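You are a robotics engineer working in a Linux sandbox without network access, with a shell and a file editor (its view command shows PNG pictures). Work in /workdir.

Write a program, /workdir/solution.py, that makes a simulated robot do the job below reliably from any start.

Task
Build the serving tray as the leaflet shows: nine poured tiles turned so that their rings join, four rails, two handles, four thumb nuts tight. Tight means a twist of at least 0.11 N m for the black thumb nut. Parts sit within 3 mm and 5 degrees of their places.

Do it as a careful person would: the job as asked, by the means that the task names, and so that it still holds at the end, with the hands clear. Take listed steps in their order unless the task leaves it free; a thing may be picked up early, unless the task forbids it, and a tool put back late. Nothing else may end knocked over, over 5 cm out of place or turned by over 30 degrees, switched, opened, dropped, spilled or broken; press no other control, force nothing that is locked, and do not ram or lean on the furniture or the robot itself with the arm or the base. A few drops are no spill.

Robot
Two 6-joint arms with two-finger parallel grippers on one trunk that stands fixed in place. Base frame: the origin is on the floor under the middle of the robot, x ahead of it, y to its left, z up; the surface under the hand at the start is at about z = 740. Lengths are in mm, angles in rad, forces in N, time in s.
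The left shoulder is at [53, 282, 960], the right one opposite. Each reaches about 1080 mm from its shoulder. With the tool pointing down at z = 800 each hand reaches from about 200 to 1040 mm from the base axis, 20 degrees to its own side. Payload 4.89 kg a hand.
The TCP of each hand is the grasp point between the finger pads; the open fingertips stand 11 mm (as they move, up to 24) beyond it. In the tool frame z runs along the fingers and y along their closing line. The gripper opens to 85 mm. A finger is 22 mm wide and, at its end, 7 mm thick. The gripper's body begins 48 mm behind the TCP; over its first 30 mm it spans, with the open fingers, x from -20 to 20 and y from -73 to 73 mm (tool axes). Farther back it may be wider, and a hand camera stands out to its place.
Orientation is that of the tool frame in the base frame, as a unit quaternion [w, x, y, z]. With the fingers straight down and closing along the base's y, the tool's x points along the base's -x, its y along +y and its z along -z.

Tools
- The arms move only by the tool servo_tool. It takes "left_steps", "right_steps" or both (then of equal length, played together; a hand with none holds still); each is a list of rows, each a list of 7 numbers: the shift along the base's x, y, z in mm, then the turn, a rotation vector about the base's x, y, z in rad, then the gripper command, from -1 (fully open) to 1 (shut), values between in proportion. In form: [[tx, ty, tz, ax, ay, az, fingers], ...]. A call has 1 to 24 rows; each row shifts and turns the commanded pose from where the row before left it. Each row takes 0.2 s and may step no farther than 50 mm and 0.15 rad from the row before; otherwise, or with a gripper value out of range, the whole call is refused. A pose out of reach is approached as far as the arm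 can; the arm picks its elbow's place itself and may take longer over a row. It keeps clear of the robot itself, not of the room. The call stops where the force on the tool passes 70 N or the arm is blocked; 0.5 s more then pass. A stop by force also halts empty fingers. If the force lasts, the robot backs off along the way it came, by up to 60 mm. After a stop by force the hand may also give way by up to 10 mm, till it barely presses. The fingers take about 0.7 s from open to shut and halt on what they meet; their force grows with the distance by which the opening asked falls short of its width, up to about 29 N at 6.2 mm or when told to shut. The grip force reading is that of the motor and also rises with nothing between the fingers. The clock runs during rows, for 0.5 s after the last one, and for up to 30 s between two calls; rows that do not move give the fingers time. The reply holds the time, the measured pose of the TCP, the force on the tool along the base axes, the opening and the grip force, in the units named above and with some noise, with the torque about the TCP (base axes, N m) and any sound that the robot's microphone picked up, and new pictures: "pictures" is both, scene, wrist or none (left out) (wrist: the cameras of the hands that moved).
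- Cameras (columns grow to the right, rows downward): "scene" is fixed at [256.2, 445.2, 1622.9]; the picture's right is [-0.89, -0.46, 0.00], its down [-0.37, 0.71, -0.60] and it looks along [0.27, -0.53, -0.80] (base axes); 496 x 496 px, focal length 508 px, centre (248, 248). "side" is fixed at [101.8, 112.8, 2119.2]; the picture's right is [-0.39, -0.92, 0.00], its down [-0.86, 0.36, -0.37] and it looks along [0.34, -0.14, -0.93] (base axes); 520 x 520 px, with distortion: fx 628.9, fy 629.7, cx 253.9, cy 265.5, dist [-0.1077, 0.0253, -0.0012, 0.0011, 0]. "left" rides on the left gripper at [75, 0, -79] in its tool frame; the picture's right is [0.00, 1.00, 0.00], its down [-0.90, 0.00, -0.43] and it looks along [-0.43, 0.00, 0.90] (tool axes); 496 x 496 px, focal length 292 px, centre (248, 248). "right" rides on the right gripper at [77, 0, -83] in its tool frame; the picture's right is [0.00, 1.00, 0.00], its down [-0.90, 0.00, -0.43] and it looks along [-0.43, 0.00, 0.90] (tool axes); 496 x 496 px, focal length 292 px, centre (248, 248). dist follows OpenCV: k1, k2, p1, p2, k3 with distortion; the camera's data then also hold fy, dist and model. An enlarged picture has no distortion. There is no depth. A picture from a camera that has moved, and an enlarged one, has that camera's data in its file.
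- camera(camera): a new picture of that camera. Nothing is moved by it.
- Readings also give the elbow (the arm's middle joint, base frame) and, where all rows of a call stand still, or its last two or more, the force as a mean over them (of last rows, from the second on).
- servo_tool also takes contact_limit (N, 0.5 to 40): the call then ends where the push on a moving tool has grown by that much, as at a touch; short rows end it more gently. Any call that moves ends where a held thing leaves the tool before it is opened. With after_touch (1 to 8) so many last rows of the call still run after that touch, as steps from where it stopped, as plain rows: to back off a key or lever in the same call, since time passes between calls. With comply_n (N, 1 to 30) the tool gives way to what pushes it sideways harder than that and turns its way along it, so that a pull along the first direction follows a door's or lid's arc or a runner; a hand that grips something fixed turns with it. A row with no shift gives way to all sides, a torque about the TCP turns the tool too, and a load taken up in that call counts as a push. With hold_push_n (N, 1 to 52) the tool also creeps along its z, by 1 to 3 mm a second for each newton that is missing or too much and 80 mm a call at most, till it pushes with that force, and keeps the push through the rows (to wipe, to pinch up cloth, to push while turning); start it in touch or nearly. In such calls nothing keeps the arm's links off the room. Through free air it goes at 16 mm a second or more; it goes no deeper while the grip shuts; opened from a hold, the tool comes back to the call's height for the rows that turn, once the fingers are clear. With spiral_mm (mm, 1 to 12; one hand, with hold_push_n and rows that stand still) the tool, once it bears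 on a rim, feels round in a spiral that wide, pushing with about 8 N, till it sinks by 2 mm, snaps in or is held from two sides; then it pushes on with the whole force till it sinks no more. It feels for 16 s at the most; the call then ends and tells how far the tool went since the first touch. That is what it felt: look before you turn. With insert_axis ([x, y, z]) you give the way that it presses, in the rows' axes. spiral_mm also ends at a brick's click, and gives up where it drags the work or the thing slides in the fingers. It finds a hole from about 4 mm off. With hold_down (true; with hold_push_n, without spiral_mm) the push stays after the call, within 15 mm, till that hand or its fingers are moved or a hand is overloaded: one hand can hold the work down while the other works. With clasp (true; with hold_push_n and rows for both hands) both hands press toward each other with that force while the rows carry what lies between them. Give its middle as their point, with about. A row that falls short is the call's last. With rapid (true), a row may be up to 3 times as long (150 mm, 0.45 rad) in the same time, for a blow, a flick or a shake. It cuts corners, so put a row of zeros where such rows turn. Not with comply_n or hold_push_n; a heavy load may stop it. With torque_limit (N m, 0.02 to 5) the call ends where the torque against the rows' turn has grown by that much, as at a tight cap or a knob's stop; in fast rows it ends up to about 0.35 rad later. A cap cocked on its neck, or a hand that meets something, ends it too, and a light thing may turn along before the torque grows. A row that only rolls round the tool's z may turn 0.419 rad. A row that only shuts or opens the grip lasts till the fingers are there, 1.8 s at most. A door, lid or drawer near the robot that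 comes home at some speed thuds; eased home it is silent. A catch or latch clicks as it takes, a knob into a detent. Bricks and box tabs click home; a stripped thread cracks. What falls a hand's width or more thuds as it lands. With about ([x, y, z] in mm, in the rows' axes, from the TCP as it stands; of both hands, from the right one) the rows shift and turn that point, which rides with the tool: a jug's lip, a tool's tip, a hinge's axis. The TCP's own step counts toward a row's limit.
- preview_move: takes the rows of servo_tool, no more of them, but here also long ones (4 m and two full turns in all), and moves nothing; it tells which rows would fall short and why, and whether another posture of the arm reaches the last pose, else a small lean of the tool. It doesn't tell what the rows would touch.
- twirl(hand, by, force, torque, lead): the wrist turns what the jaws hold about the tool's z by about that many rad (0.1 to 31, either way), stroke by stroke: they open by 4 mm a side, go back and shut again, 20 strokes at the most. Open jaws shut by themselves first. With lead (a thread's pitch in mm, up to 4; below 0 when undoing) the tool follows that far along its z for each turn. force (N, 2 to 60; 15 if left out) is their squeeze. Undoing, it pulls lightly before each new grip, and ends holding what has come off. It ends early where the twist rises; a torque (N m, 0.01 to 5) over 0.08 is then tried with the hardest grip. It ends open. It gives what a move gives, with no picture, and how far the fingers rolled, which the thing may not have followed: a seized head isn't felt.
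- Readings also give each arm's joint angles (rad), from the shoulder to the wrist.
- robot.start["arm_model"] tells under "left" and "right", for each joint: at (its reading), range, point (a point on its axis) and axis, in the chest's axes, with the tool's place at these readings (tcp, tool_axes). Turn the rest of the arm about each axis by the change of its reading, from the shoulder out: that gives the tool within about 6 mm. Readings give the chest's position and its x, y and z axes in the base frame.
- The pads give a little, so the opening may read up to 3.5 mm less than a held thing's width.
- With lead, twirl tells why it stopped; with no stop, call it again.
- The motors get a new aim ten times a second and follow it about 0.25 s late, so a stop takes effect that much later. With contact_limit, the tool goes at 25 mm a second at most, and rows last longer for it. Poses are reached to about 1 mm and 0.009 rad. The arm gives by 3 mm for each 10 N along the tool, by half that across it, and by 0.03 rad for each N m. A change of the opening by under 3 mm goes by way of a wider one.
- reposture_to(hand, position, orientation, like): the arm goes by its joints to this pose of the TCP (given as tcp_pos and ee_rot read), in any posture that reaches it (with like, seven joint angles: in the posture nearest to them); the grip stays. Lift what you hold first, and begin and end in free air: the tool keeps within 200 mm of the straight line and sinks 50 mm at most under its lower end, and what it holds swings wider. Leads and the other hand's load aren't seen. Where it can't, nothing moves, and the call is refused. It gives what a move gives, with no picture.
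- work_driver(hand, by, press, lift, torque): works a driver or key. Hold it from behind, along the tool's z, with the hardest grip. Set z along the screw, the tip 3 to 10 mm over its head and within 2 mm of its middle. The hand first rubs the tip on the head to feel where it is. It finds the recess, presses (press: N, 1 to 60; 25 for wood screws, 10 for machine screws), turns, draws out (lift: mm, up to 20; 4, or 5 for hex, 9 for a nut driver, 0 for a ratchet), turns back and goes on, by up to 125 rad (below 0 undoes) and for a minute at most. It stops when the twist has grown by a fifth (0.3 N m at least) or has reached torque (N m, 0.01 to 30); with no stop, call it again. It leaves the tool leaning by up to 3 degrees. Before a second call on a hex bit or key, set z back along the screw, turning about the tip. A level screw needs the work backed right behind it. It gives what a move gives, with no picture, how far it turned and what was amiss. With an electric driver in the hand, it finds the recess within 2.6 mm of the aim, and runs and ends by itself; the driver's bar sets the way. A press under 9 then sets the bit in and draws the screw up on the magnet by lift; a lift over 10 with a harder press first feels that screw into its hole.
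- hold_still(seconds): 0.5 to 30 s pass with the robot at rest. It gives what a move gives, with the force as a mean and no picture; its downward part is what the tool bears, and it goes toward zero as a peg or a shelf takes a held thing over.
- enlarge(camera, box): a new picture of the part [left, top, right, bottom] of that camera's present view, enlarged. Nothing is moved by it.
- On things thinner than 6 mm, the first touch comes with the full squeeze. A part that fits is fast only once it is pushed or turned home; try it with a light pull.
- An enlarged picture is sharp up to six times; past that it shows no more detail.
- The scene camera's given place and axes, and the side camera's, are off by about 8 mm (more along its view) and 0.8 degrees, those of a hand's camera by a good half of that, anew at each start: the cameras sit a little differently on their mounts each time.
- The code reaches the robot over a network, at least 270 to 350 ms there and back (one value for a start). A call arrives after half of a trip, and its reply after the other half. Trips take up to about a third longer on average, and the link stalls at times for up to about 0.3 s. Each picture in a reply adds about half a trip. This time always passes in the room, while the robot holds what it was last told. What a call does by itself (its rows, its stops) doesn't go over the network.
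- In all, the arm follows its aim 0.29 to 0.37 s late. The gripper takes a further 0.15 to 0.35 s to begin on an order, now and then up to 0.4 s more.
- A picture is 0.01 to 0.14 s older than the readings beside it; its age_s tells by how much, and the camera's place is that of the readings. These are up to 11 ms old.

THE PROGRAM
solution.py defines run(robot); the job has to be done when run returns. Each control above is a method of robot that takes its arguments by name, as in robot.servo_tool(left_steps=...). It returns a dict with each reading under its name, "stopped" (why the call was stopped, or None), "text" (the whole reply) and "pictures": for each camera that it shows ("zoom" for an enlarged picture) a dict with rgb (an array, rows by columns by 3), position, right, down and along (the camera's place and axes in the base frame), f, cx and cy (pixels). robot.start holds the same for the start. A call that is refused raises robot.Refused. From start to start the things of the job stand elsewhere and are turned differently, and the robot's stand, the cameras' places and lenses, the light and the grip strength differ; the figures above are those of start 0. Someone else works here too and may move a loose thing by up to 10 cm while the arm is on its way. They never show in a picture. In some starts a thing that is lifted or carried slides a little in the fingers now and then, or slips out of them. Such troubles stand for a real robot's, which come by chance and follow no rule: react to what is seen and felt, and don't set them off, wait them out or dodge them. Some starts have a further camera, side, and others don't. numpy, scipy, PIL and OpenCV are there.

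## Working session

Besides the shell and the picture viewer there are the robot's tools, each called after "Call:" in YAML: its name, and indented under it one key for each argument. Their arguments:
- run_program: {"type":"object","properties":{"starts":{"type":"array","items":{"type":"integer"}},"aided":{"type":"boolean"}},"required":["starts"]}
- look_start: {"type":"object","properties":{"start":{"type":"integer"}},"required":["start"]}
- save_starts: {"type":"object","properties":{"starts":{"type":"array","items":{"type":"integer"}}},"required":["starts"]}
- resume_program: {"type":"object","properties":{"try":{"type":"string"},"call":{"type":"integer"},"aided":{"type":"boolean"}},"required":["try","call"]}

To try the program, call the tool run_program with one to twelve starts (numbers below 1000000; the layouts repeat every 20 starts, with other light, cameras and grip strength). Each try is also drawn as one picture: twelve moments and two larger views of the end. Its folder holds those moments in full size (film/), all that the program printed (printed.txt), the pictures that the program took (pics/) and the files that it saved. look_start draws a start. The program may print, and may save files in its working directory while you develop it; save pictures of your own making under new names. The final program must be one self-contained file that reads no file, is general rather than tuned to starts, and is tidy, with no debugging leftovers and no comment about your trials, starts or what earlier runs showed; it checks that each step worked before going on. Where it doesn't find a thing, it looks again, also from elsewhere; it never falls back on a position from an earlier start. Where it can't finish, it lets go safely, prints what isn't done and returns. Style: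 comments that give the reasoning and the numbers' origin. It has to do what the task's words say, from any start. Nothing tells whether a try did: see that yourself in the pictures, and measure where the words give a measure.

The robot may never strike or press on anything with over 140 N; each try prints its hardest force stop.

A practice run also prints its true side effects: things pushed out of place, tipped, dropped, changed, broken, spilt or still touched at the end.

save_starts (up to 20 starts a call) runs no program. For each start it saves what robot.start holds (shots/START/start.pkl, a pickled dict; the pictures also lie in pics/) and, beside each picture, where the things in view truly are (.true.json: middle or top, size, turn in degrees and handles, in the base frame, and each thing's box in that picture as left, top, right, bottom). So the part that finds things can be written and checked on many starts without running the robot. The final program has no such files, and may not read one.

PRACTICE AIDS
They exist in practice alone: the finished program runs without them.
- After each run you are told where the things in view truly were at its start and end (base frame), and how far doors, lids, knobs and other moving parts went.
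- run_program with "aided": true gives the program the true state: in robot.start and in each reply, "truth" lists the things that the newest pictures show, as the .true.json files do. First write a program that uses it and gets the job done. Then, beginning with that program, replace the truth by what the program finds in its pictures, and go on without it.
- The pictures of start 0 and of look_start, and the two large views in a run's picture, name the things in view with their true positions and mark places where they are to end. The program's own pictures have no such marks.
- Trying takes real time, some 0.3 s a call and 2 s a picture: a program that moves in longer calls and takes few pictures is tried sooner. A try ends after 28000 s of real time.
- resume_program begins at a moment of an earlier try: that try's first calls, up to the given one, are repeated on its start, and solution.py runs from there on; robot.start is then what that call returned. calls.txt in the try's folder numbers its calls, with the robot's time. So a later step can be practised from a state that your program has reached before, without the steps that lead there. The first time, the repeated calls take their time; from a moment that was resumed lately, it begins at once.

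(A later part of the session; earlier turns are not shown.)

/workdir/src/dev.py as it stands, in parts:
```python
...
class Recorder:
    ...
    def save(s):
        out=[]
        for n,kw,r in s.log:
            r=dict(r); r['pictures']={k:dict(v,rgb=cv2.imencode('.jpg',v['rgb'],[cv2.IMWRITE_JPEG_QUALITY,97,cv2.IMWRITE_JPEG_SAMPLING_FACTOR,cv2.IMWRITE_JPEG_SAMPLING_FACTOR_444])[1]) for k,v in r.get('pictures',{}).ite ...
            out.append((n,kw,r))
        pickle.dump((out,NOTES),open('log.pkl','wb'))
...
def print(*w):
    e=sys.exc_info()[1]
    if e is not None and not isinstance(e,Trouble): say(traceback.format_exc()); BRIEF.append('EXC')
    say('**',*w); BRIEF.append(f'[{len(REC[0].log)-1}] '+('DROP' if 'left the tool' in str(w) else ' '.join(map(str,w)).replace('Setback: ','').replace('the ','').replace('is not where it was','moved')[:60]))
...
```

Call:
run_program:
  starts: [400,401,402,403,404,405,406,407,408,409,410,411]
  aided: false

```text
start 400: the program ran to its end; ended at 1663 s after 515 calls; force stops 0; side effects: none; picture: runs/041_start400/film.png
truly, at the start (base frame, mm): 
truly, at the end (base frame, mm): studded base middle [577.0, -55.0, 762.0], turned 2.0 degrees; gold tile middle [577.0, -55.0, 757.0], turned 2.0 degrees; teal tile middle [575.0, -2.0, 757.0], turned 2.0 degrees; teal tile middle [579.0, -108.0, 757.0], turned -178.0 degrees; teal tile middle [630.0, -53.0, 757.0], turned -88.0 degrees; teal tile middle [524.0, -57.0, 757.0], turned 92.0 degrees; blue tile middle [632.0, -106.0, 757.0], turned -88.0 degrees; blue tile middle [628.0, 0.0, 757.0], turned 2.0 degrees; blue tile middle [526.0, -110.0, 757.0], turned -178.0 degrees; blue tile middle [522.0, -4.0, 757.0], turned 92.0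 degrees; walnut rail middle [486.0, -58.0, 761.0], turned 92.0 degrees; walnut rail middle [668.0, -52.0, 761.0], turned 92.0 degrees; walnut rail middle [580.0, -146.0, 761.0], turned -178.0 degrees; walnut rail middle [573.0, 36.0, 761.0], turned -178.0 degrees; gold handle middle [573.0, 37.0, 788.0], turned 2.0 degrees; gold handle middle [581.0, -146.0, 788.0], turned -178.0 degrees
Setback: on a close look the lower rail is the other sort.
The tray is built: every part was seen in its place, and all four thumb nuts are tight.

start 401: the program ran to its end; ended at 1576 s after 466 calls; force stops 0; side effects: none; picture: runs/041_start401/film.png
truly, at the start (base frame, mm): 
truly, at the end (base frame, mm): studded base middle [599.0, 71.0, 762.0], turned -88.0 degrees; gold tile middle [600.0, 71.0, 757.0], turned 2.0 degrees; teal tile middle [597.0, 124.0, 757.0], turned 2.0 degrees; teal tile middle [547.0, 69.0, 757.0], turned 92.0 degrees; teal tile middle [602.0, 19.0, 757.0], turned -178.0 degrees; teal tile middle [653.0, 73.0, 757.0], turned -88.0 degrees; blue tile middle [651.0, 127.0, 757.0], turned 3.0 degrees; blue tile middle [544.0, 122.0, 757.0], turned 93.0 degrees; blue tile middle [655.0, 21.0, 757.0], turned -87.0 degrees; blue tile middle [549.0, 16.0, 757.0], turned -178.0 degrees; walnut rail middle [691.0, 75.0, 761.0], turned 92.0 degrees; walnut rail middle [508.0, 67.0, 761.0], turned 93.0 degrees; walnut rail middle [595.0, 163.0, 761.0], turned -177.0 degrees; walnut rail middle [604.0, -20.0, 761.0], turned -178.0 degrees; gold handle middle [595.0, 163.0, 788.0], turned 3.0 degrees; gold handle middle [603.0, -19.0, 788.0], turned -178.0 degrees
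The tray is built: every part was seen in its place, and all four thumb nuts are tight.

start 402: the program ran to its end; ended at 1851 s after 572 calls; force stops 0; side effects: none; picture: runs/041_start402/film.png
truly, at the start (base frame, mm): 
truly, at the end (base frame, mm): studded base middle [629.0, 86.0, 762.0], turned -92.0 degrees; gold tile middle [629.0, 86.0, 757.0], turned 178.0 degrees; teal tile middle [682.0, 84.0, 757.0], turned -92.0 degrees; teal tile middle [627.0, 33.0, 757.0], turned 178.0 degrees; teal tile middle [631.0, 139.0, 757.0], turned -2.0 degrees; teal tile middle [576.0, 88.0, 757.0], turned 88.0 degrees; blue tile middle [684.0, 137.0, 757.0], turned -2.0 degrees; blue tile middle [680.0, 31.0, 757.0], turned -92.0 degrees; blue tile middle [574.0, 35.0, 757.0], turned 178.0 degrees; blue tile middle [578.0, 141.0, 757.0], turned 88.0 degrees; walnut rail middle [538.0, 90.0, 761.0], turned -92.0 degrees; walnut rail middle [720.0, 82.0, 761.0], turned -92.0 degrees; walnut rail middle [632.0, 177.0, 761.0], turned 177.0 degrees; walnut rail middle [625.0, -5.0, 761.0], turned 178.0 degrees; gold handle middle [633.0, 177.0, 788.0], turned 178.0 degrees; gold handle middle [625.0, -6.0, 788.0], turned -2.0 degrees
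Setback: the upper rail is not where it was.
Setback: the left arm was stopped (stopped in row 14 (left hand): the held thing left the tool; the commanded pose is now the measured one).
Setback: the fingers met something beside the handle.
Setback: the handle has been laid down anew.
The tray is built: every part was seen in its place, and all four thumb nuts are tight.

start 403: the program ran to its end; ended at 1701 s after 496 calls; force stops 0; side effects: none; picture: runs/041_start403/film.png
truly, at the start (base frame, mm): 
truly, at the end (base frame, mm): studded base middle [597.0, 81.0, 762.0], turned -90.0 degrees; gold tile middle [597.0, 82.0, 757.0], turned 180.0 degrees; teal tile middle [650.0, 81.0, 757.0], turned -90.0 degrees; teal tile middle [597.0, 28.0, 757.0], turned 180.0 degrees; teal tile middle [597.0, 134.0, 757.0], turned 0.0 degrees; teal tile middle [544.0, 82.0, 757.0], turned 90.0 degrees; blue tile middle [650.0, 28.0, 757.0], turned -90.0 degrees; blue tile middle [650.0, 134.0, 757.0], turned 0.0 degrees; blue tile middle [544.0, 135.0, 757.0], turned 90.0 degrees; blue tile middle [544.0, 29.0, 757.0], turned 180.0 degrees; walnut rail middle [505.0, 82.0, 761.0], turned 90.0 degrees; walnut rail middle [688.0, 81.0, 761.0], turned 90.0 degrees; walnut rail middle [597.0, 173.0, 761.0], turned 180.0 degrees; walnut rail middle [596.0, -10.0, 761.0], turned 180.0 degrees; gold handle middle [598.0, 173.0, 788.0], turned 180.0 degrees; gold handle middle [596.0, -10.0, 788.0], turned 179.0 degrees
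The tray is built: every part was seen in its place, and all four thumb nuts are tight.

start 404: the program ran to its end; ended at 1687 s after 497 calls; force stops 0; side effects: none; picture: runs/041_start404/film.png
truly, at the start (base frame, mm): 
truly, at the end (base frame, mm): studded base middle [663.0, 1.0, 762.0], turned -86.0 degrees; gold tile middle [663.0, 0.0, 757.0], turned 94.0 degrees; teal tile middle [667.0, -53.0, 757.0], turned -176.0 degrees; teal tile middle [610.0, -3.0, 757.0], turned 94.0 degrees; teal tile middle [716.0, 4.0, 757.0], turned -86.0 degrees; teal tile middle [659.0, 53.0, 757.0], turned 4.0 degrees; blue tile middle [719.0, -49.0, 757.0], turned -86.0 degrees; blue tile middle [606.0, 50.0, 757.0], turned 94.0 degrees; blue tile middle [614.0, -56.0, 757.0], turned -176.0 degrees; blue tile middle [712.0, 57.0, 757.0], turned 4.0 degrees; walnut rail middle [754.0, 7.0, 761.0], turned -86.0 degrees; walnut rail middle [571.0, -6.0, 761.0], turned -86.0 degrees; walnut rail middle [669.0, -91.0, 761.0], turned -176.0 degrees; walnut rail middle [656.0, 91.0, 761.0], turned -176.0 degrees; gold handle middle [656.0, 92.0, 788.0], turned 4.0 degrees; gold handle middle [669.0, -90.0, 788.0], turned -176.0 degrees
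Setback: on a close look the lower rail is the other sort.
The tray is built: every part was seen in its place, and all four thumb nuts are tight.

start 405: the program ran to its end; ended at 1740 s after 503 calls; force stops 0; side effects: none; picture: runs/041_start405/film.png
truly, at the start (base frame, mm): 
truly, at the end (base frame, mm): studded base middle [710.0, 35.0, 762.0], turned -92.0 degrees; gold tile middle [710.0, 35.0, 757.0], turned -2.0 degrees; teal tile middle [763.0, 33.0, 757.0], turned -92.0 degrees; teal tile middle [708.0, -18.0, 757.0], turned 178.0 degrees; teal tile middle [713.0, 88.0, 757.0], turned -2.0 degrees; teal tile middle [658.0, 37.0, 757.0], turned 88.0 degrees; blue tile middle [655.0, -16.0, 757.0], turned 178.0 degrees; blue tile middle [659.0, 90.0, 757.0], turned 88.0 degrees; blue tile middle [765.0, 86.0, 757.0], turned -2.0 degrees; blue tile middle [761.0, -20.0, 757.0], turned -92.0 degrees; walnut rail middle [619.0, 39.0, 761.0], turned 88.0 degrees; walnut rail middle [802.0, 31.0, 761.0], turned -92.0 degrees; walnut rail middle [713.0, 127.0, 761.0], turned 178.0 degrees; walnut rail middle [707.0, -56.0, 761.0], turned 178.0 degrees; gold handle middle [714.0, 126.0, 788.0], turned 178.0 degrees; gold handle middle [707.0, -56.0, 788.0], turned -2.0 degrees
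Setback: the right arm was stopped (stopped in row 6 (right hand): the held thing left the tool; the commanded pose is now the measured one).
The tray is built: every part was seen in its place, and all four thumb nuts are tight.

start 406: the program ran to its end; ended at 1876 s after 565 calls; force stops 0; side effects: none; picture: runs/041_start406/film.png
truly, at the start (base frame, mm): 
truly, at the end (base frame, mm): studded base middle [562.0, 44.0, 762.0], turned 86.0 degrees; gold tile middle [563.0, 44.0, 757.0], turned -94.0 degrees; teal tile middle [559.0, -8.0, 757.0], turned 176.0 degrees; teal tile middle [566.0, 97.0, 757.0], turned -4.0 degrees; teal tile middle [616.0, 41.0, 757.0], turned -94.0 degrees; teal tile middle [510.0, 47.0, 757.0], turned 86.0 degrees; blue tile middle [506.0, -5.0, 757.0], turned 176.0 degrees; blue tile middle [513.0, 100.0, 757.0], turned 86.0 degrees; blue tile middle [612.0, -12.0, 757.0], turned -93.0 degrees; blue tile middle [619.0, 94.0, 757.0], turned -4.0 degrees; walnut rail middle [654.0, 38.0, 761.0], turned 86.0 degrees; walnut rail middle [471.0, 50.0, 761.0], turned -94.0 degrees; walnut rail middle [568.0, 136.0, 761.0], turned 176.0 degrees; walnut rail middle [556.0, -47.0, 761.0], turned 176.0 degrees; gold handle middle [569.0, 135.0, 788.0], turned 176.0 degrees; gold handle middle [557.0, -47.0, 788.0], turned 176.0 degrees
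Setback: the right arm was stopped (stopped in row 9 (right hand): the held thing left the tool; the commanded pose is now the measured one).
Setback: the right arm was stopped (stopped in row 13 (right hand): the held thing left the tool; the commanded pose is now the measured one).
Setback: the right arm was stopped (stopped in row 9 (right hand): the held thing left the tool; the commanded pose is now the measured one).
Setback: on a close look the upper rail is the other sort.
Setback: the upper rail had to be dragged clear.
The tray is built: every part was seen in its place, and all four thumb nuts are tight.

start 407: the program ran to its end; ended at 2217 s after 697 calls; force stops 0; side effects: none; picture: runs/041_start407/film.png
truly, at the start (base frame, mm): 
truly, at the end (base frame, mm): studded base middle [585.0, 22.0, 762.0], turned -90.0 degrees; gold tile middle [586.0, 21.0, 757.0], turned 90.0 degrees; teal tile middle [585.0, -31.0, 757.0], turned 180.0 degrees; teal tile middle [586.0, 74.0, 757.0], turned 0.0 degrees; teal tile middle [639.0, 22.0, 757.0], turned -90.0 degrees; teal tile middle [533.0, 21.0, 757.0], turned 90.0 degrees; blue tile middle [639.0, 74.0, 757.0], turned 0.0 degrees; blue tile middle [533.0, 75.0, 757.0], turned 90.0 degrees; blue tile middle [532.0, -31.0, 757.0], turned -180.0 degrees; blue tile middle [638.0, -32.0, 757.0], turned -90.0 degrees; walnut rail middle [494.0, 23.0, 761.0], turned 89.0 degrees; walnut rail middle [677.0, 21.0, 761.0], turned -90.0 degrees; walnut rail middle [586.0, 113.0, 761.0], turned 180.0 degrees; walnut rail middle [585.0, -70.0, 761.0], turned 180.0 degrees; gold handle middle [586.0, 113.0, 788.0], turned 180.0 degrees; gold handle middle [585.0, -70.0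, 788.0], turned 180.0 degrees
Setback: the right arm was stopped (stopped in row 9 (right hand): the held thing left the tool; the commanded pose is now the measured one).
Setback: the right arm was stopped (stopped in row 11 (right hand): the held thing left the tool; the commanded pose is now the measured one).
Setback: the corner tile is not where it was.
Setback: the corner tile had to be dragged clear.
Setback: the right arm was stopped (stopped in row 9 (right hand): the held thing left the tool; the commanded pose is now the measured one).
Setback: on a close look the upper rail is the other sort.
Setback: on a close look the upper rail is the other sort.
Setback: on a close look the upper rail is the other sort.
Setback: the right arm was stopped (stopped in row 10 (right hand): the held thing left the tool; the commanded pose is now the measured one).
Setback: the left arm was stopped (stopped in row 13 (left hand): the held thing left the tool; the commanded pose is now the measured one).
Setback: on a close look the lower rail is the other sort.
Setback: the upper rail has been laid down anew.
Setback: the right arm does not get to [ 480. -248.  787.].
The tray is built: every part was seen in its place, and all four thumb nuts are tight.

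start 408: the program ran to its end; ended at 1834 s after 544 calls; force stops 0; side effects: none; picture: runs/041_start408/film.png
truly, at the start (base frame, mm): 
truly, at the end (base frame, mm): studded base middle [602.0, -65.0, 762.0], turned -93.0 degrees; gold tile middle [602.0, -66.0, 757.0], turned -3.0 degrees; teal tile middle [549.0, -62.0, 757.0], turned 87.0 degrees; teal tile middle [605.0, -12.0, 757.0], turned -3.0 degrees; teal tile middle [599.0, -118.0, 757.0], turned 177.0 degrees; teal tile middle [655.0, -68.0, 757.0], turned -93.0 degrees; blue tile middle [658.0, -15.0, 757.0], turned -3.0 degrees; blue tile middle [652.0, -121.0, 757.0], turned -93.0 degrees; blue tile middle [546.0, -115.0, 757.0], turned 177.0 degrees; blue tile middle [552.0, -10.0, 757.0], turned 87.0 degrees; walnut rail middle [693.0, -71.0, 761.0], turned -93.0 degrees; walnut rail middle [511.0, -60.0, 761.0], turned -93.0 degrees; walnut rail middle [597.0, -157.0, 761.0], turned 177.0 degrees; walnut rail middle [607.0, 26.0, 761.0], turned -3.0 degrees; gold handle middle [608.0, 26.0, 788.0], turned 177.0 degrees; gold handle middle [597.0, -156.0, 788.0], turned -3.0 degrees
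Setback: the edge tile is not where it was.
Setback: the right arm was stopped (stopped in row 9 (right hand): the held thing left the tool; the commanded pose is now the measured one).
Setback: the upper rail has been laid down anew.
The tray is built: every part was seen in its place, and all four thumb nuts are tight.

start 409: the program ran to its end; ended at 1691 s after 511 calls; force stops 0; side effects: none; picture: runs/041_start409/film.png
truly, at the start (base frame, mm): 
truly, at the end (base frame, mm): studded base middle [608.0, 36.0, 762.0], turned -94.0 degrees; gold tile middle [609.0, 36.0, 757.0], turned -4.0 degrees; teal tile middle [662.0, 33.0, 757.0], turned -94.0 degrees; teal tile middle [612.0, 89.0, 757.0], turned -4.0 degrees; teal tile middle [605.0, -17.0, 757.0], turned 176.0 degrees; teal tile middle [555.0, 39.0, 757.0], turned 87.0 degrees; blue tile middle [665.0, 86.0, 757.0], turned -4.0 degrees; blue tile middle [552.0, -13.0, 757.0], turned 176.0 degrees; blue tile middle [658.0, -20.0, 757.0], turned -94.0 degrees; blue tile middle [559.0, 92.0, 757.0], turned 87.0 degrees; walnut rail middle [517.0, 42.0, 761.0], turned -94.0 degrees; walnut rail middle [699.0, 31.0, 761.0], turned 87.0 degrees; walnut rail middle [614.0, 127.0, 761.0], turned 177.0 degrees; walnut rail middle [603.0, -56.0, 761.0], turned 176.0 degrees; gold handle middle [614.0, 127.0, 788.0], turned 177.0 degrees; gold handle middle [602.0, -55.0, 788.0], turned -4.0 degrees
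The tray is built: every part was seen in its place, and all four thumb nuts are tight.

start 410: the program ran to its end; ended at 1889 s after 587 calls; force stops 0; side effects: none; picture: runs/041_start410/film.png
truly, at the start (base frame, mm): 
truly, at the end (base frame, mm): studded base middle [555.0, 139.0, 762.0], turned -81.0 degrees; gold tile middle [555.0, 139.0, 757.0], turned -171.0 degrees; teal tile middle [503.0, 131.0, 757.0], turned 99.0 degrees; teal tile middle [564.0, 86.0, 757.0], turned -171.0 degrees; teal tile middle [608.0, 148.0, 757.0], turned -81.0 degrees; teal tile middle [547.0, 192.0, 757.0], turned 9.0 degrees; blue tile middle [495.0, 183.0, 757.0], turned 99.0 degrees; blue tile middle [600.0, 199.0, 757.0], turned 9.0 degrees; blue tile middle [616.0, 95.0, 757.0], turned -81.0 degrees; blue tile middle [511.0, 78.0, 757.0], turned -171.0 degrees; walnut rail middle [645.0, 153.0, 761.0], turned 99.0 degrees; walnut rail middle [465.0, 125.0, 761.0], turned 99.0 degrees; walnut rail middle [569.0, 49.0, 761.0], turned -171.0 degrees; walnut rail middle [541.0, 229.0, 761.0], turned -171.0 degrees; gold handle middle [541.0, 230.0, 788.0], turned -171.0 degrees; gold handle middle [569.0, 49.0, 788.0], turned -171.0 degrees
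Setback: the right arm was stopped (stopped in row 17 (right hand): the held thing left the tool; the commanded pose is now the measured one).
Setback: the edge tile is not where it was.
Setback: the right arm was stopped (stopped in row 9 (right hand): the held thing left the tool; the commanded pose is now the measured one).
Setback: the left arm was stopped (stopped in row 7 (left hand): the held thing left the tool; the commanded pose is now the measured one).
Setback: the left arm was stopped (stopped in row 20 (left hand): the held thing left the tool; the commanded pose is now the measured one).
The tray is built: every part was seen in its place, and all four thumb nuts are tight.

start 411: the program ran to its end; ended at 1645 s after 481 calls; force stops 0; side effects: none; picture: runs/041_start411/film.png
truly, at the start (base frame, mm): 
truly, at the end (base frame, mm): studded base middle [655.0, -73.0, 762.0], turned -88.0 degrees; gold tile middle [655.0, -74.0, 757.0], turned -178.0 degrees; teal tile middle [708.0, -72.0, 757.0], turned -88.0 degrees; teal tile middle [653.0, -20.0, 757.0], turned 2.0 degrees; teal tile middle [602.0, -76.0, 757.0], turned 92.0 degrees; teal tile middle [657.0, -127.0, 757.0], turned -178.0 degrees; blue tile middle [604.0, -128.0, 757.0], turned -178.0 degrees; blue tile middle [706.0, -19.0, 757.0], turned 2.0 degrees; blue tile middle [709.0, -125.0, 757.0], turned -88.0 degrees; blue tile middle [600.0, -23.0, 757.0], turned 92.0 degrees; walnut rail middle [563.0, -77.0, 761.0], turned 92.0 degrees; walnut rail middle [746.0, -71.0, 761.0], turned 92.0 degrees; walnut rail middle [652.0, 18.0, 761.0], turned -178.0 degrees; walnut rail middle [658.0, -165.0, 761.0], turned -178.0 degrees; gold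 handle middle [652.0, 18.0, 788.0], turned 2.0 degrees; gold handle middle [658.0, -165.0, 788.0], turned 2.0 degrees
Setback: the right arm was stopped (stopped in row 10 (right hand): the held thing left the tool; the commanded pose is now the measured one).
The tray is built: every part was seen in its place, and all four thumb nuts are tight.
```

```bash
cd /workdir && ls runs/041_start400 runs/041_start400/film && python3 -c "
from PIL import Image
im=Image.open('runs/041_start400/film.png');print(im.size)
import glob
for f in sorted(glob.glob('runs/041_start400/film/*')):
    try: print(f, Image.open(f).size)
    except Exception as e: pass
" && grep -i twirl runs/041_start400/calls.txt | cut -c1-300
```

```text
runs/041_start400:
calls.txt
film
film.png
pics
printed.txt
solution.py

runs/041_start400/film:
00_0s.png
01_49s.png
02_108s.png
03_164s.png
04_233s.png
05_362s.png
06_499s.png
07_769s.png
08_934s.png
09_1098s.png
10_1481s.png
11_1663s.png
(1280, 1000)
runs/041_start400/film/00_0s.png (640, 400)
runs/041_start400/film/01_49s.png (640, 400)
runs/041_start400/film/02_108s.png (640, 400)
runs/041_start400/film/03_164s.png (640, 400)
runs/041_start400/film/04_233s.png (640, 400)
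runs/041_start400/film/05_362s.png (640, 400)
runs/041_start400/film/06_499s.png (640, 400)
runs/041_start400/film/07_769s.png (640, 400)
runs/041_start400/film/08_934s.png (640, 400)
runs/041_start400/film/09_1098s.png (640, 400)
runs/041_start400/film/10_1481s.png (640, 400)
runs/041_start400/film/11_1663s.png (640, 400)
411 881.9 s twirl
413 933.6 s twirl
415 985.0 s twirl
417 999.8 s twirl
441 1098.3 s twirl
443 1151.0 s twirl
445 1203.7 s twirl
447 1218.4 s twirl
467 1300.8 s twirl
469 1353.7 s twirl
471 1406.6 s twirl
473 1421.0 s twirl
501 1525.2 s twirl
503 1577.0 s twirl
505 1628.3 s twirl
507 1643.0 s twirl
```

View /workdir/runs/041_start407/film.png

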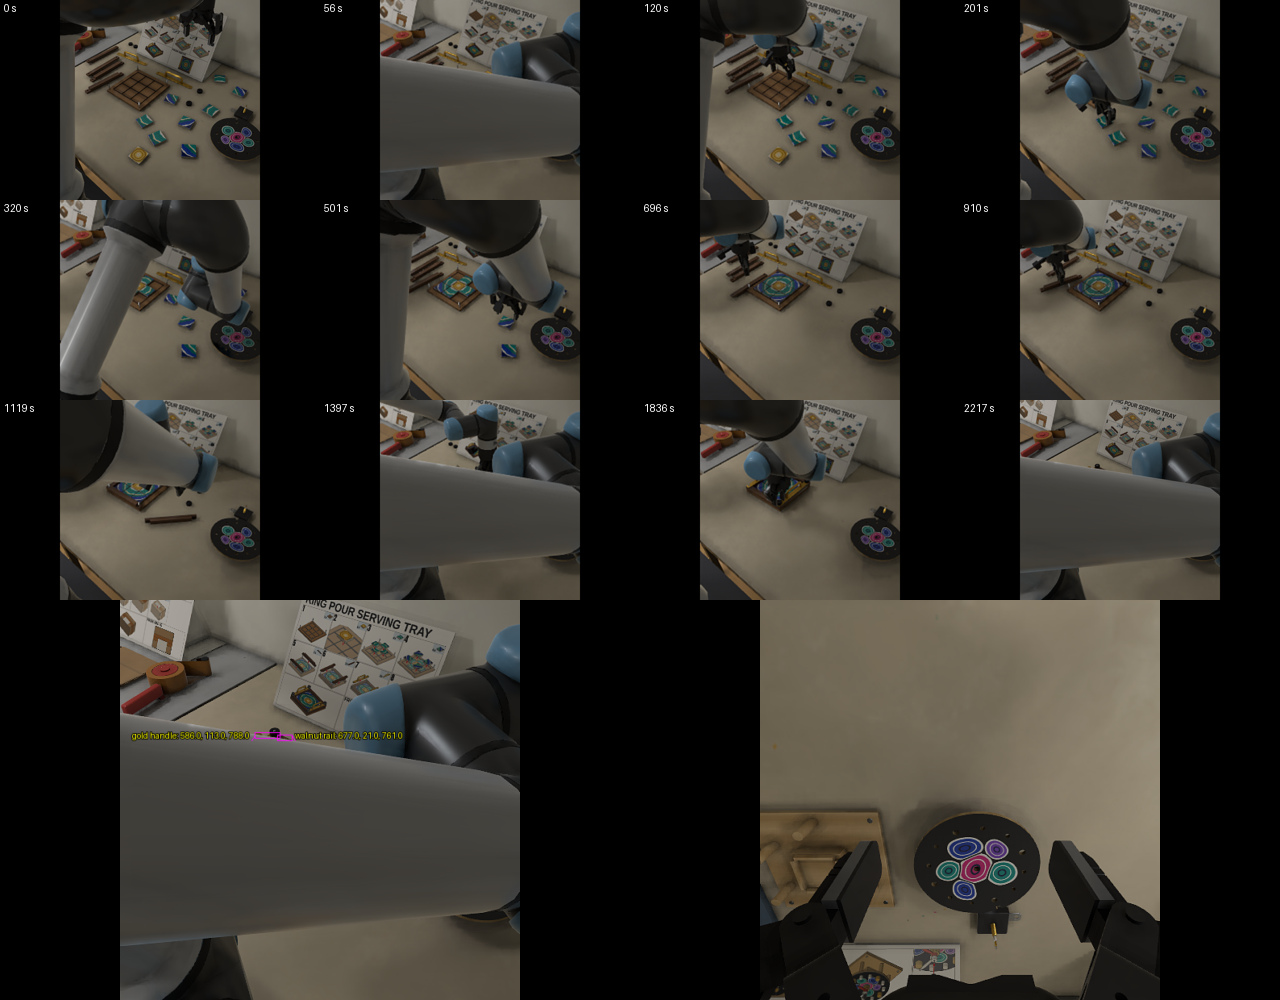

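```bash
cd /workdir && ls runs/041_start400/pics | tail -12; tail -14 runs/041_start400/calls.txt; for s in $(seq 400 411); do echo $s $(grep -c twirl runs/041_start$s/calls.txt) $(ls runs/041_start$s/pics | wc -l); done; grep -n "def \|^class " solution.py | tail -50
```

```text
537_zoom.json
537_zoom.png
539_zoom.json
539_zoom.png
541_zoom.json
541_zoom.png
547_zoom.json
547_zoom.png
568_zoom.json
568_zoom.png
570_zoom.json
570_zoom.png
502 1527.0 s servo_tool
503 1577.0 s twirl
504 1578.7 s servo_tool
505 1628.3 s twirl
506 1630.1 s servo_tool
507 1643.0 s twirl
508 1644.7 s servo_tool
509 1645.0 s enlarge
510 1650.2 s servo_tool
511 1650.5 s enlarge
512 1653.2 s servo_tool
513 1655.5 s servo_tool
514 1657.3 s servo_tool
515 1662.6 s servo_tool
400 16 270
401 16 262
402 16 316
403 16 266
404 16 270
405 16 282
406 16 326
407 16 414
408 16 300
409 16 270
410 16 342
411 16 276
1306:    def search(self, kind, point):
1310:        def is_new(part, *more):
1337:def tool_over(height, angle, opening, lean=0, shift=0):
1343:class Grasp:
1346:    def __init__(self, kind, angle, tips, play, lean=0, shift=0):
1352:class Job(Workplace):
1354:    def __init__(self, robot):
1360:    def luck(self):
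1364:    def room(self, T, opening, but=None):
1371:    def grasps(self, arm, part, stances=UPRIGHT):
1393:    def can_put(self, arm, T, opening):
1397:    def under_fingers(self, T):
1402:    def places(self, kind):
1408:    def ways_in(self, arm, kind, grasp):
1417:    def plan(self, kind, parts):
1428:    def spots(self, arm, part, tool):
1445:    def make_way(self, kind, wanted):
1447:        def distance(part):
1467:    def close_on(self, arm, tool, kind, short=2.5):
1473:    def pick(self, arm, part, grasp, sorts):
1503:    def back_out(self, arm):
1505:        def gap(way):
1513:    def carry(self, arm, goal):
1527:    def check_grip(self, arm):
1531:    def check_hold(self, arm):
1545:    def let_go(self, arm):
1549:    def put_down(self, arm, spot=None):
1593:    def set_right(self, part):
1641:    def turn_over(self, arm):
1643:        def tool(height, lean):
1669:    def slide(self, arm, tool, way):
1678:    def drag(self, part):
1683:        def gap(points):
1710:    def line_up(self, arm, slot, height):
1721:    def lay_tile(self, arm, slot):
1730:    def work_down(self, arm, goal, height, first):
1744:    def slip_on(self, arm, slot):
1764:    def screw_on(self, arm, slot):
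1775:    def tighten(self, arm, slot):
1788:    def misfit(self, kind, slot, T):
1794:    def sits(self, views, kind, slot):
1801:    def inspect(self, step, slot, part=None):
1828:    def finish_in_place(self, part):
1856:    def fit_next(self):
1890:    def free_hand(self, arm):
1906:    def recover(self, trouble):
1913:    def build(self):
1930:    def leave(self):
1939:    def set_down_here(self, arm):
1947:def run(robot):
```

```bash
cd /workdir && sed -n 1705,1954p solution.py; python3 - <<'E'
from PIL import Image, ImageDraw
import glob
W=Image.new('RGB',(4*480,3*480))
for i,s in enumerate(range(400,412)):
    f=sorted(glob.glob(f'runs/041_start{s}/pics/*.png'),key=lambda p:int(p.split('/')[-1].split('_')[0]))[-1]
    im=Image.open(f).convert('RGB').resize((480,480),Image.LANCZOS)
    ImageDraw.Draw(im).text((5,5),str(s),fill=(255,255,0))
    W.paste(im,((i%4)*480,(i//4)*480))
W.save('my/end_041.png')
E
```

```text
                    raise Lost(Part(kind, pose(way) @ part.T), f"the {kind.name} had to be dragged clear")
        raise Trouble(f"the {kind.name} cannot be got at")

    # ---- fitting the parts

    def line_up(self, arm, slot, height):
        """Brings the load to that height above its place. Returns the tool's pose for the place itself."""
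        kind = arm.load.kind
        self.carry(arm, raised(self.base @ slot @ inverse(arm.held), height + 12))
        self.check_hold(arm)
        goal = self.base @ slot @ inverse(arm.held)
        keys = corners(arm.held, *((STUD, 0) if kind.long else (20, 20) if kind.cell else (0, 0)))
        arm.go(raised(goal, height), rest=2)
        arm.settle(raised(goal, height), keys, 0.65 if kind.long else 0.5)
        return goal

    def lay_tile(self, arm, slot):
        """Lowers the tile till it, or the fingertips, bear on something, and lets it go."""
        floor = max(self.under_fingers(slot @ inverse(arm.held)) - arm.held[2, 3] + tip_length(50), 0)
        goal = self.line_up(arm, slot, max(floor, RIB) + 2)
        arm.move(raised(goal, floor - 2), step=2, contact_limit=3)
        if arm.stopped and "left the tool" in arm.stopped:
            raise Trouble("the tile slipped out")
        self.let_go(arm)

    def work_down(self, arm, goal, height, first):
        """Wiggles the load under a light push, toward `first` to begin with, till it is down to that height."""
        second = np.cross(UP, first)
        for size in (1.0, 1.5, 2.0):
            if arm.T[2, 3] < goal[2, 3] + height:
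                break
            here = at_height(goal, arm.aim[2, 3])
            path = [pose(size * shift) @ here for shift in (first, second, -first, -second, 0 * first)]
            if arm.load.kind.long and size > 1:
                # One end alone may rest on something, so each is swung out in turn.
                path[1:1] = [path[0] @ pose(yaw=sign * size / STUD) for sign in (1, -1)]
            arm.move(*path, step=size / 2.5, hold_push_n=5)
        return arm.T[2, 3] < goal[2, 3] + height

    def slip_on(self, arm, slot):
        """Lowers a rail or handle over its two studs and all the way down, so that it cannot jam halfway."""
        kind = arm.load.kind
        entry = STUD_TIP - slot[2, 3] - 9 * (kind is HIGH_RAIL)
        for _ in range(3):
            goal = self.line_up(arm, slot, entry + 1.5)
            arm.move(raised(goal, entry - 4), step=2, contact_limit=6)
            if arm.T[2, 3] < goal[2, 3] + entry - 2.5:
                break
            arm.go(raised(goal, entry + 8), step=5)
        else:
            raise Trouble(f"the {kind.name} does not go over its studs")
        # The holes have 0.5 mm of play. Kept outward, a rail misses the ribs and leaves room for the next.
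        outward = self.base[:3, :2] @ slot[:2, 3] / STUD
        goal = pose(0.6 * outward * (kind in RAILS)) @ goal
        arm.move(raised(goal, entry - 6), raised(goal, -1.5), step=3, contact_limit=4)
        self.check_grip(arm)
        self.work_down(arm, goal, 1.5, outward)
        self.let_go(arm)

    def screw_on(self, arm, slot):
        """Lowers the nut over its stud's plain tip onto the thread, which begins 6 mm above its seat."""
        entry = STUD_TIP - slot[2, 3]
        goal = self.line_up(arm, slot, entry + 1.5)
        arm.move(raised(goal, entry - 5.5), step=1, contact_limit=3)
        self.check_grip(arm)
        if not self.work_down(arm, goal, entry - 3, self.base[:3, 0]):
            raise Trouble("the thumb nut does not go over its stud")
        self.let_go(arm)
        self.tighten(arm, slot)

    def tighten(self, arm, slot):
        """Turns the nut on this stud till it is tight: six turns at 1 mm a turn, two at a time."""
        seat = (self.base @ slot)[:3, 3] + UP * (NUT.tips[0] + tip_length(NUT.width))
        # The hand lags behind the nut as it turns, so it is set to the nut's height anew each time.
        for height in (6, 4, 2, 0.3, 0, 0):
            arm.move(pose(seat + height * UP, yaw_of(arm.aim), DOWN), step=3, contact_limit=4)
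            arm.read(self.robot.twirl(hand=arm.name, by=4 * np.pi, force=15, torque=TWIST, lead=1.0))
            arm.aim = arm.T
            arm.set_opening(max(arm.width, NUT.width + 10))
            if "torque asked for" in str(arm.stopped):
                return
        raise Lost(Part(NUT, self.base @ slot), "the thumb nut does not get tight")

    def misfit(self, kind, slot, T):
        """How far (mm) the part's corners are from their places, sideways and in height."""
        half = kind.half * (kind is not NUT)
        off = corners(inverse(self.base @ slot) @ T, *half) - corners(np.eye(4), *half)
        return np.linalg.norm(off[:, :2], axis=1).max(), np.abs(off[:, 2]).max()

    def sits(self, views, kind, slot):
        """Whether the views show the part in that place, and a tile turned the right way."""
        T, good = fit_rim(views, self.base @ slot, kind.rim(), spread(kind, 1, 1, 1, 0.5, 1, 0.01 + (kind is not NUT)))
        # A rail that is down at one end only still fits along much of its rim; the stud hides some of a nut's.
        return (good > (0.6 if kind is NUT else 0.75) and max(self.misfit(kind, slot, T)) < 2
                and (not kind.cell or is_turned_so(views[-1], kind, T)))

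    def inspect(self, step, slot, part=None):
        """Checks that the part is in its place, and counts the step as done. A tile that is nearly so is rubbed in."""
        kind, tray = step[0], Tray([*self.tray.done, step])
        if part is None:
            arm = self.active
            arm.go(raised(arm.aim, 15))
            views = [arm.look(corners(self.base @ slot, *(kind.half + 8), kind.height)), self.look_at_base(tray)]
        if part is not None or not self.sits(views, kind, slot):
            part = part or Part(kind, self.base @ slot)
            for tries_left in (2, 1, 0):
                if not self.examine(part):
                    raise Lost(part, f"the {kind.name} is not in its place")
                aside, high = self.misfit(kind, slot, part.T)
                if max(aside, high) < 2.2 and part.kind is kind:
                    break
                if not (kind.cell and aside < 12 and tries_left):
                    part.sure = True
                    self.loose.append(part)
                    raise Trouble(f"the {kind.name} does not sit in its place")
                way = (self.base @ slot - part.T)[:3, 3] * [1, 1, 0]
                top = pose(apply(part.T, UP * kind.height)) @ tool_over(0, 0, 0)
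                self.slide(self.active, top, way * (1 + 2 / max(np.linalg.norm(way), 0.1)))
                self.look_at_base(tray)
                part.T = self.base @ slot
        self.tray, self.setbacks = tray, 0
        self.todo = [other for other in self.todo if other is not step]

    def finish_in_place(self, part):
        """If the part has dropped into or onto a place of its own, finishes that step. Returns whether it has."""
        kind = part.kind
        for step, slot in self.places(kind) if kind is self.todo[0][0] else []:
            aside, high = self.misfit(kind, slot, part.T)
            if kind is NUT and aside < 4 and high < 12 and tilt_of(part.T) < 0.25 and not part.upturned:
                grasp = Grasp(NUT, 0, NUT.tips[0], 6)
                ways = [(cost + (arm is not self.active), arm, spun) for arm in self.arms
                        for cost, other, spun in self.ways_in(arm, NUT, grasp) if other is step]
                if not ways:
                    raise Trouble("neither arm gets to the thumb nut on its stud")
                _, arm, slot = min(ways, key=lambda way: way[0])
                self.use(arm)
                self.loose.remove(part)
                self.look_at_studs(arm, slot, [0])
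                arm.set_opening(grasp.opening)
                self.travel(arm, raised(self.base @ slot @ grasp.T, 22))
                self.tighten(arm, slot)
                self.inspect(step, slot)
                return True
            if kind is not NUT and max(aside, high) < (12 if kind.cell else 3) and not part.sure:
                self.loose.remove(part)
                self.inspect(step, slot, part)
                return True
        return False

    # ---- the whole

    def fit_next(self):
        """Does the next step, or else something that brings it nearer."""
        kind = self.todo[0][0]
        if self.lacks(kind):
            self.search(kind, self.base[:3, 3])
        # The sort of a rail is sure only after a close look.
        parts = [p for p in self.loose if p.kind is kind or (p.kind in alike(kind) and not p.sure)]
        stray = next((p for p in self.loose if self.is_stray(p)), None)
        if stray:
            if self.finish_in_place(stray):
                return
            if stray.kind.long or (stray.kind is NUT and tilt_of(stray.T) > 0.25):
                return self.set_right(stray)
            kind, parts = stray.kind, [stray]
        elif not parts:
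            # One rail too many is of the other sort, so it has landed upside down: the one that was found last.
            return self.set_right([p for p in self.loose if p.kind in alike(kind)][-1])
        plan = self.plan(kind, parts) if kind is self.todo[0][0] else None
        if plan is None:
            self.setbacks += 1
            return self.make_way(kind, parts)
        arm, part, grasp, step, slot = plan
        if arm is not self.active or not self.tray.done:
            self.use(arm)
            self.look_at_base(self.tray)
            self.use(arm)
        if not kind.cell:
            self.look_at_studs(arm, slot, [0] if kind is NUT else [-STUD, STUD])
        self.pick(arm, part, grasp, [kind])
        if part.upturned:
            return self.turn_over(arm)
        (self.lay_tile if kind.cell else self.screw_on if kind is NUT else self.slip_on)(arm, slot)
        self.inspect(step, slot)

    def free_hand(self, arm):
        """Gets the hand empty and clear. Returns the part that has slipped out of it, if any."""
        slipped = None
        if arm.load:
            slipped = Part(arm.load.kind, arm.T @ arm.held)
            arm.move(raised(arm.aim, 15), step=4, contact_limit=10)
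            if not arm.is_empty():
                slipped = self.put_down(arm)
            arm.load = None
        elif arm.fingers > 0.9 and not arm.is_empty():
            self.let_go(arm)
        self.back_out(arm)
        arm.go(at_height(arm.aim, max(arm.aim[2, 3], self.level)), within=20)
        arm.set_opening(85)
        return slipped

    def recover(self, trouble):
        """Gets back to a known state: the hand empty and clear, and the base and all parts located."""
        lost = self.free_hand(self.active) or (trouble.part if isinstance(trouble, Lost) else None)
        self.look_at_base(self.tray)
        if lost and self.lacks(lost.kind):
            self.search(lost.kind, lost.T[:3, 3])

    def build(self):
        """Works through the steps, and gets over setbacks as long as that leads on."""
        trouble = None
        while self.todo:
            try:
                if not self.prepared:
                    self.prepare()
                elif trouble:
                    self.recover(trouble)
                trouble = None
                self.fit_next()
            except Exception as new:  # A refused call, or a fit that breaks down, is a setback like any other.
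                print(f"Setback: {new}.")
                trouble, self.setbacks = new, self.setbacks + 1
            if self.setbacks > (15 if self.prepared else 3):
                return

    def leave(self):
        """Gets both hands empty and clear of the work."""
        for arm in self.arms:
            for way_out in (self.free_hand, self.set_down_here, self.park):
                try:
                    way_out(arm)
                except Exception as trouble:
                    print(f"On leaving: {trouble}.")

    def set_down_here(self, arm):
        """The last resort for a load with no free place: it is lowered till it bears on something, and let go."""
        if arm.load:
            arm.move(at_height(arm.aim, self.table.z + 25), step=5, contact_limit=3)
            self.let_go(arm)
            arm.go(at_height(arm.aim, self.level), within=20)


def run(robot):
    job = Job(robot)
    job.build()
    job.leave()
    if job.todo:
        print("Not done: " + ", ".join(kind.name for kind, _ in job.todo) + ".")
    else:
        print("The tray is built: every part was seen in its place, and all four thumb nuts are tight.")
```

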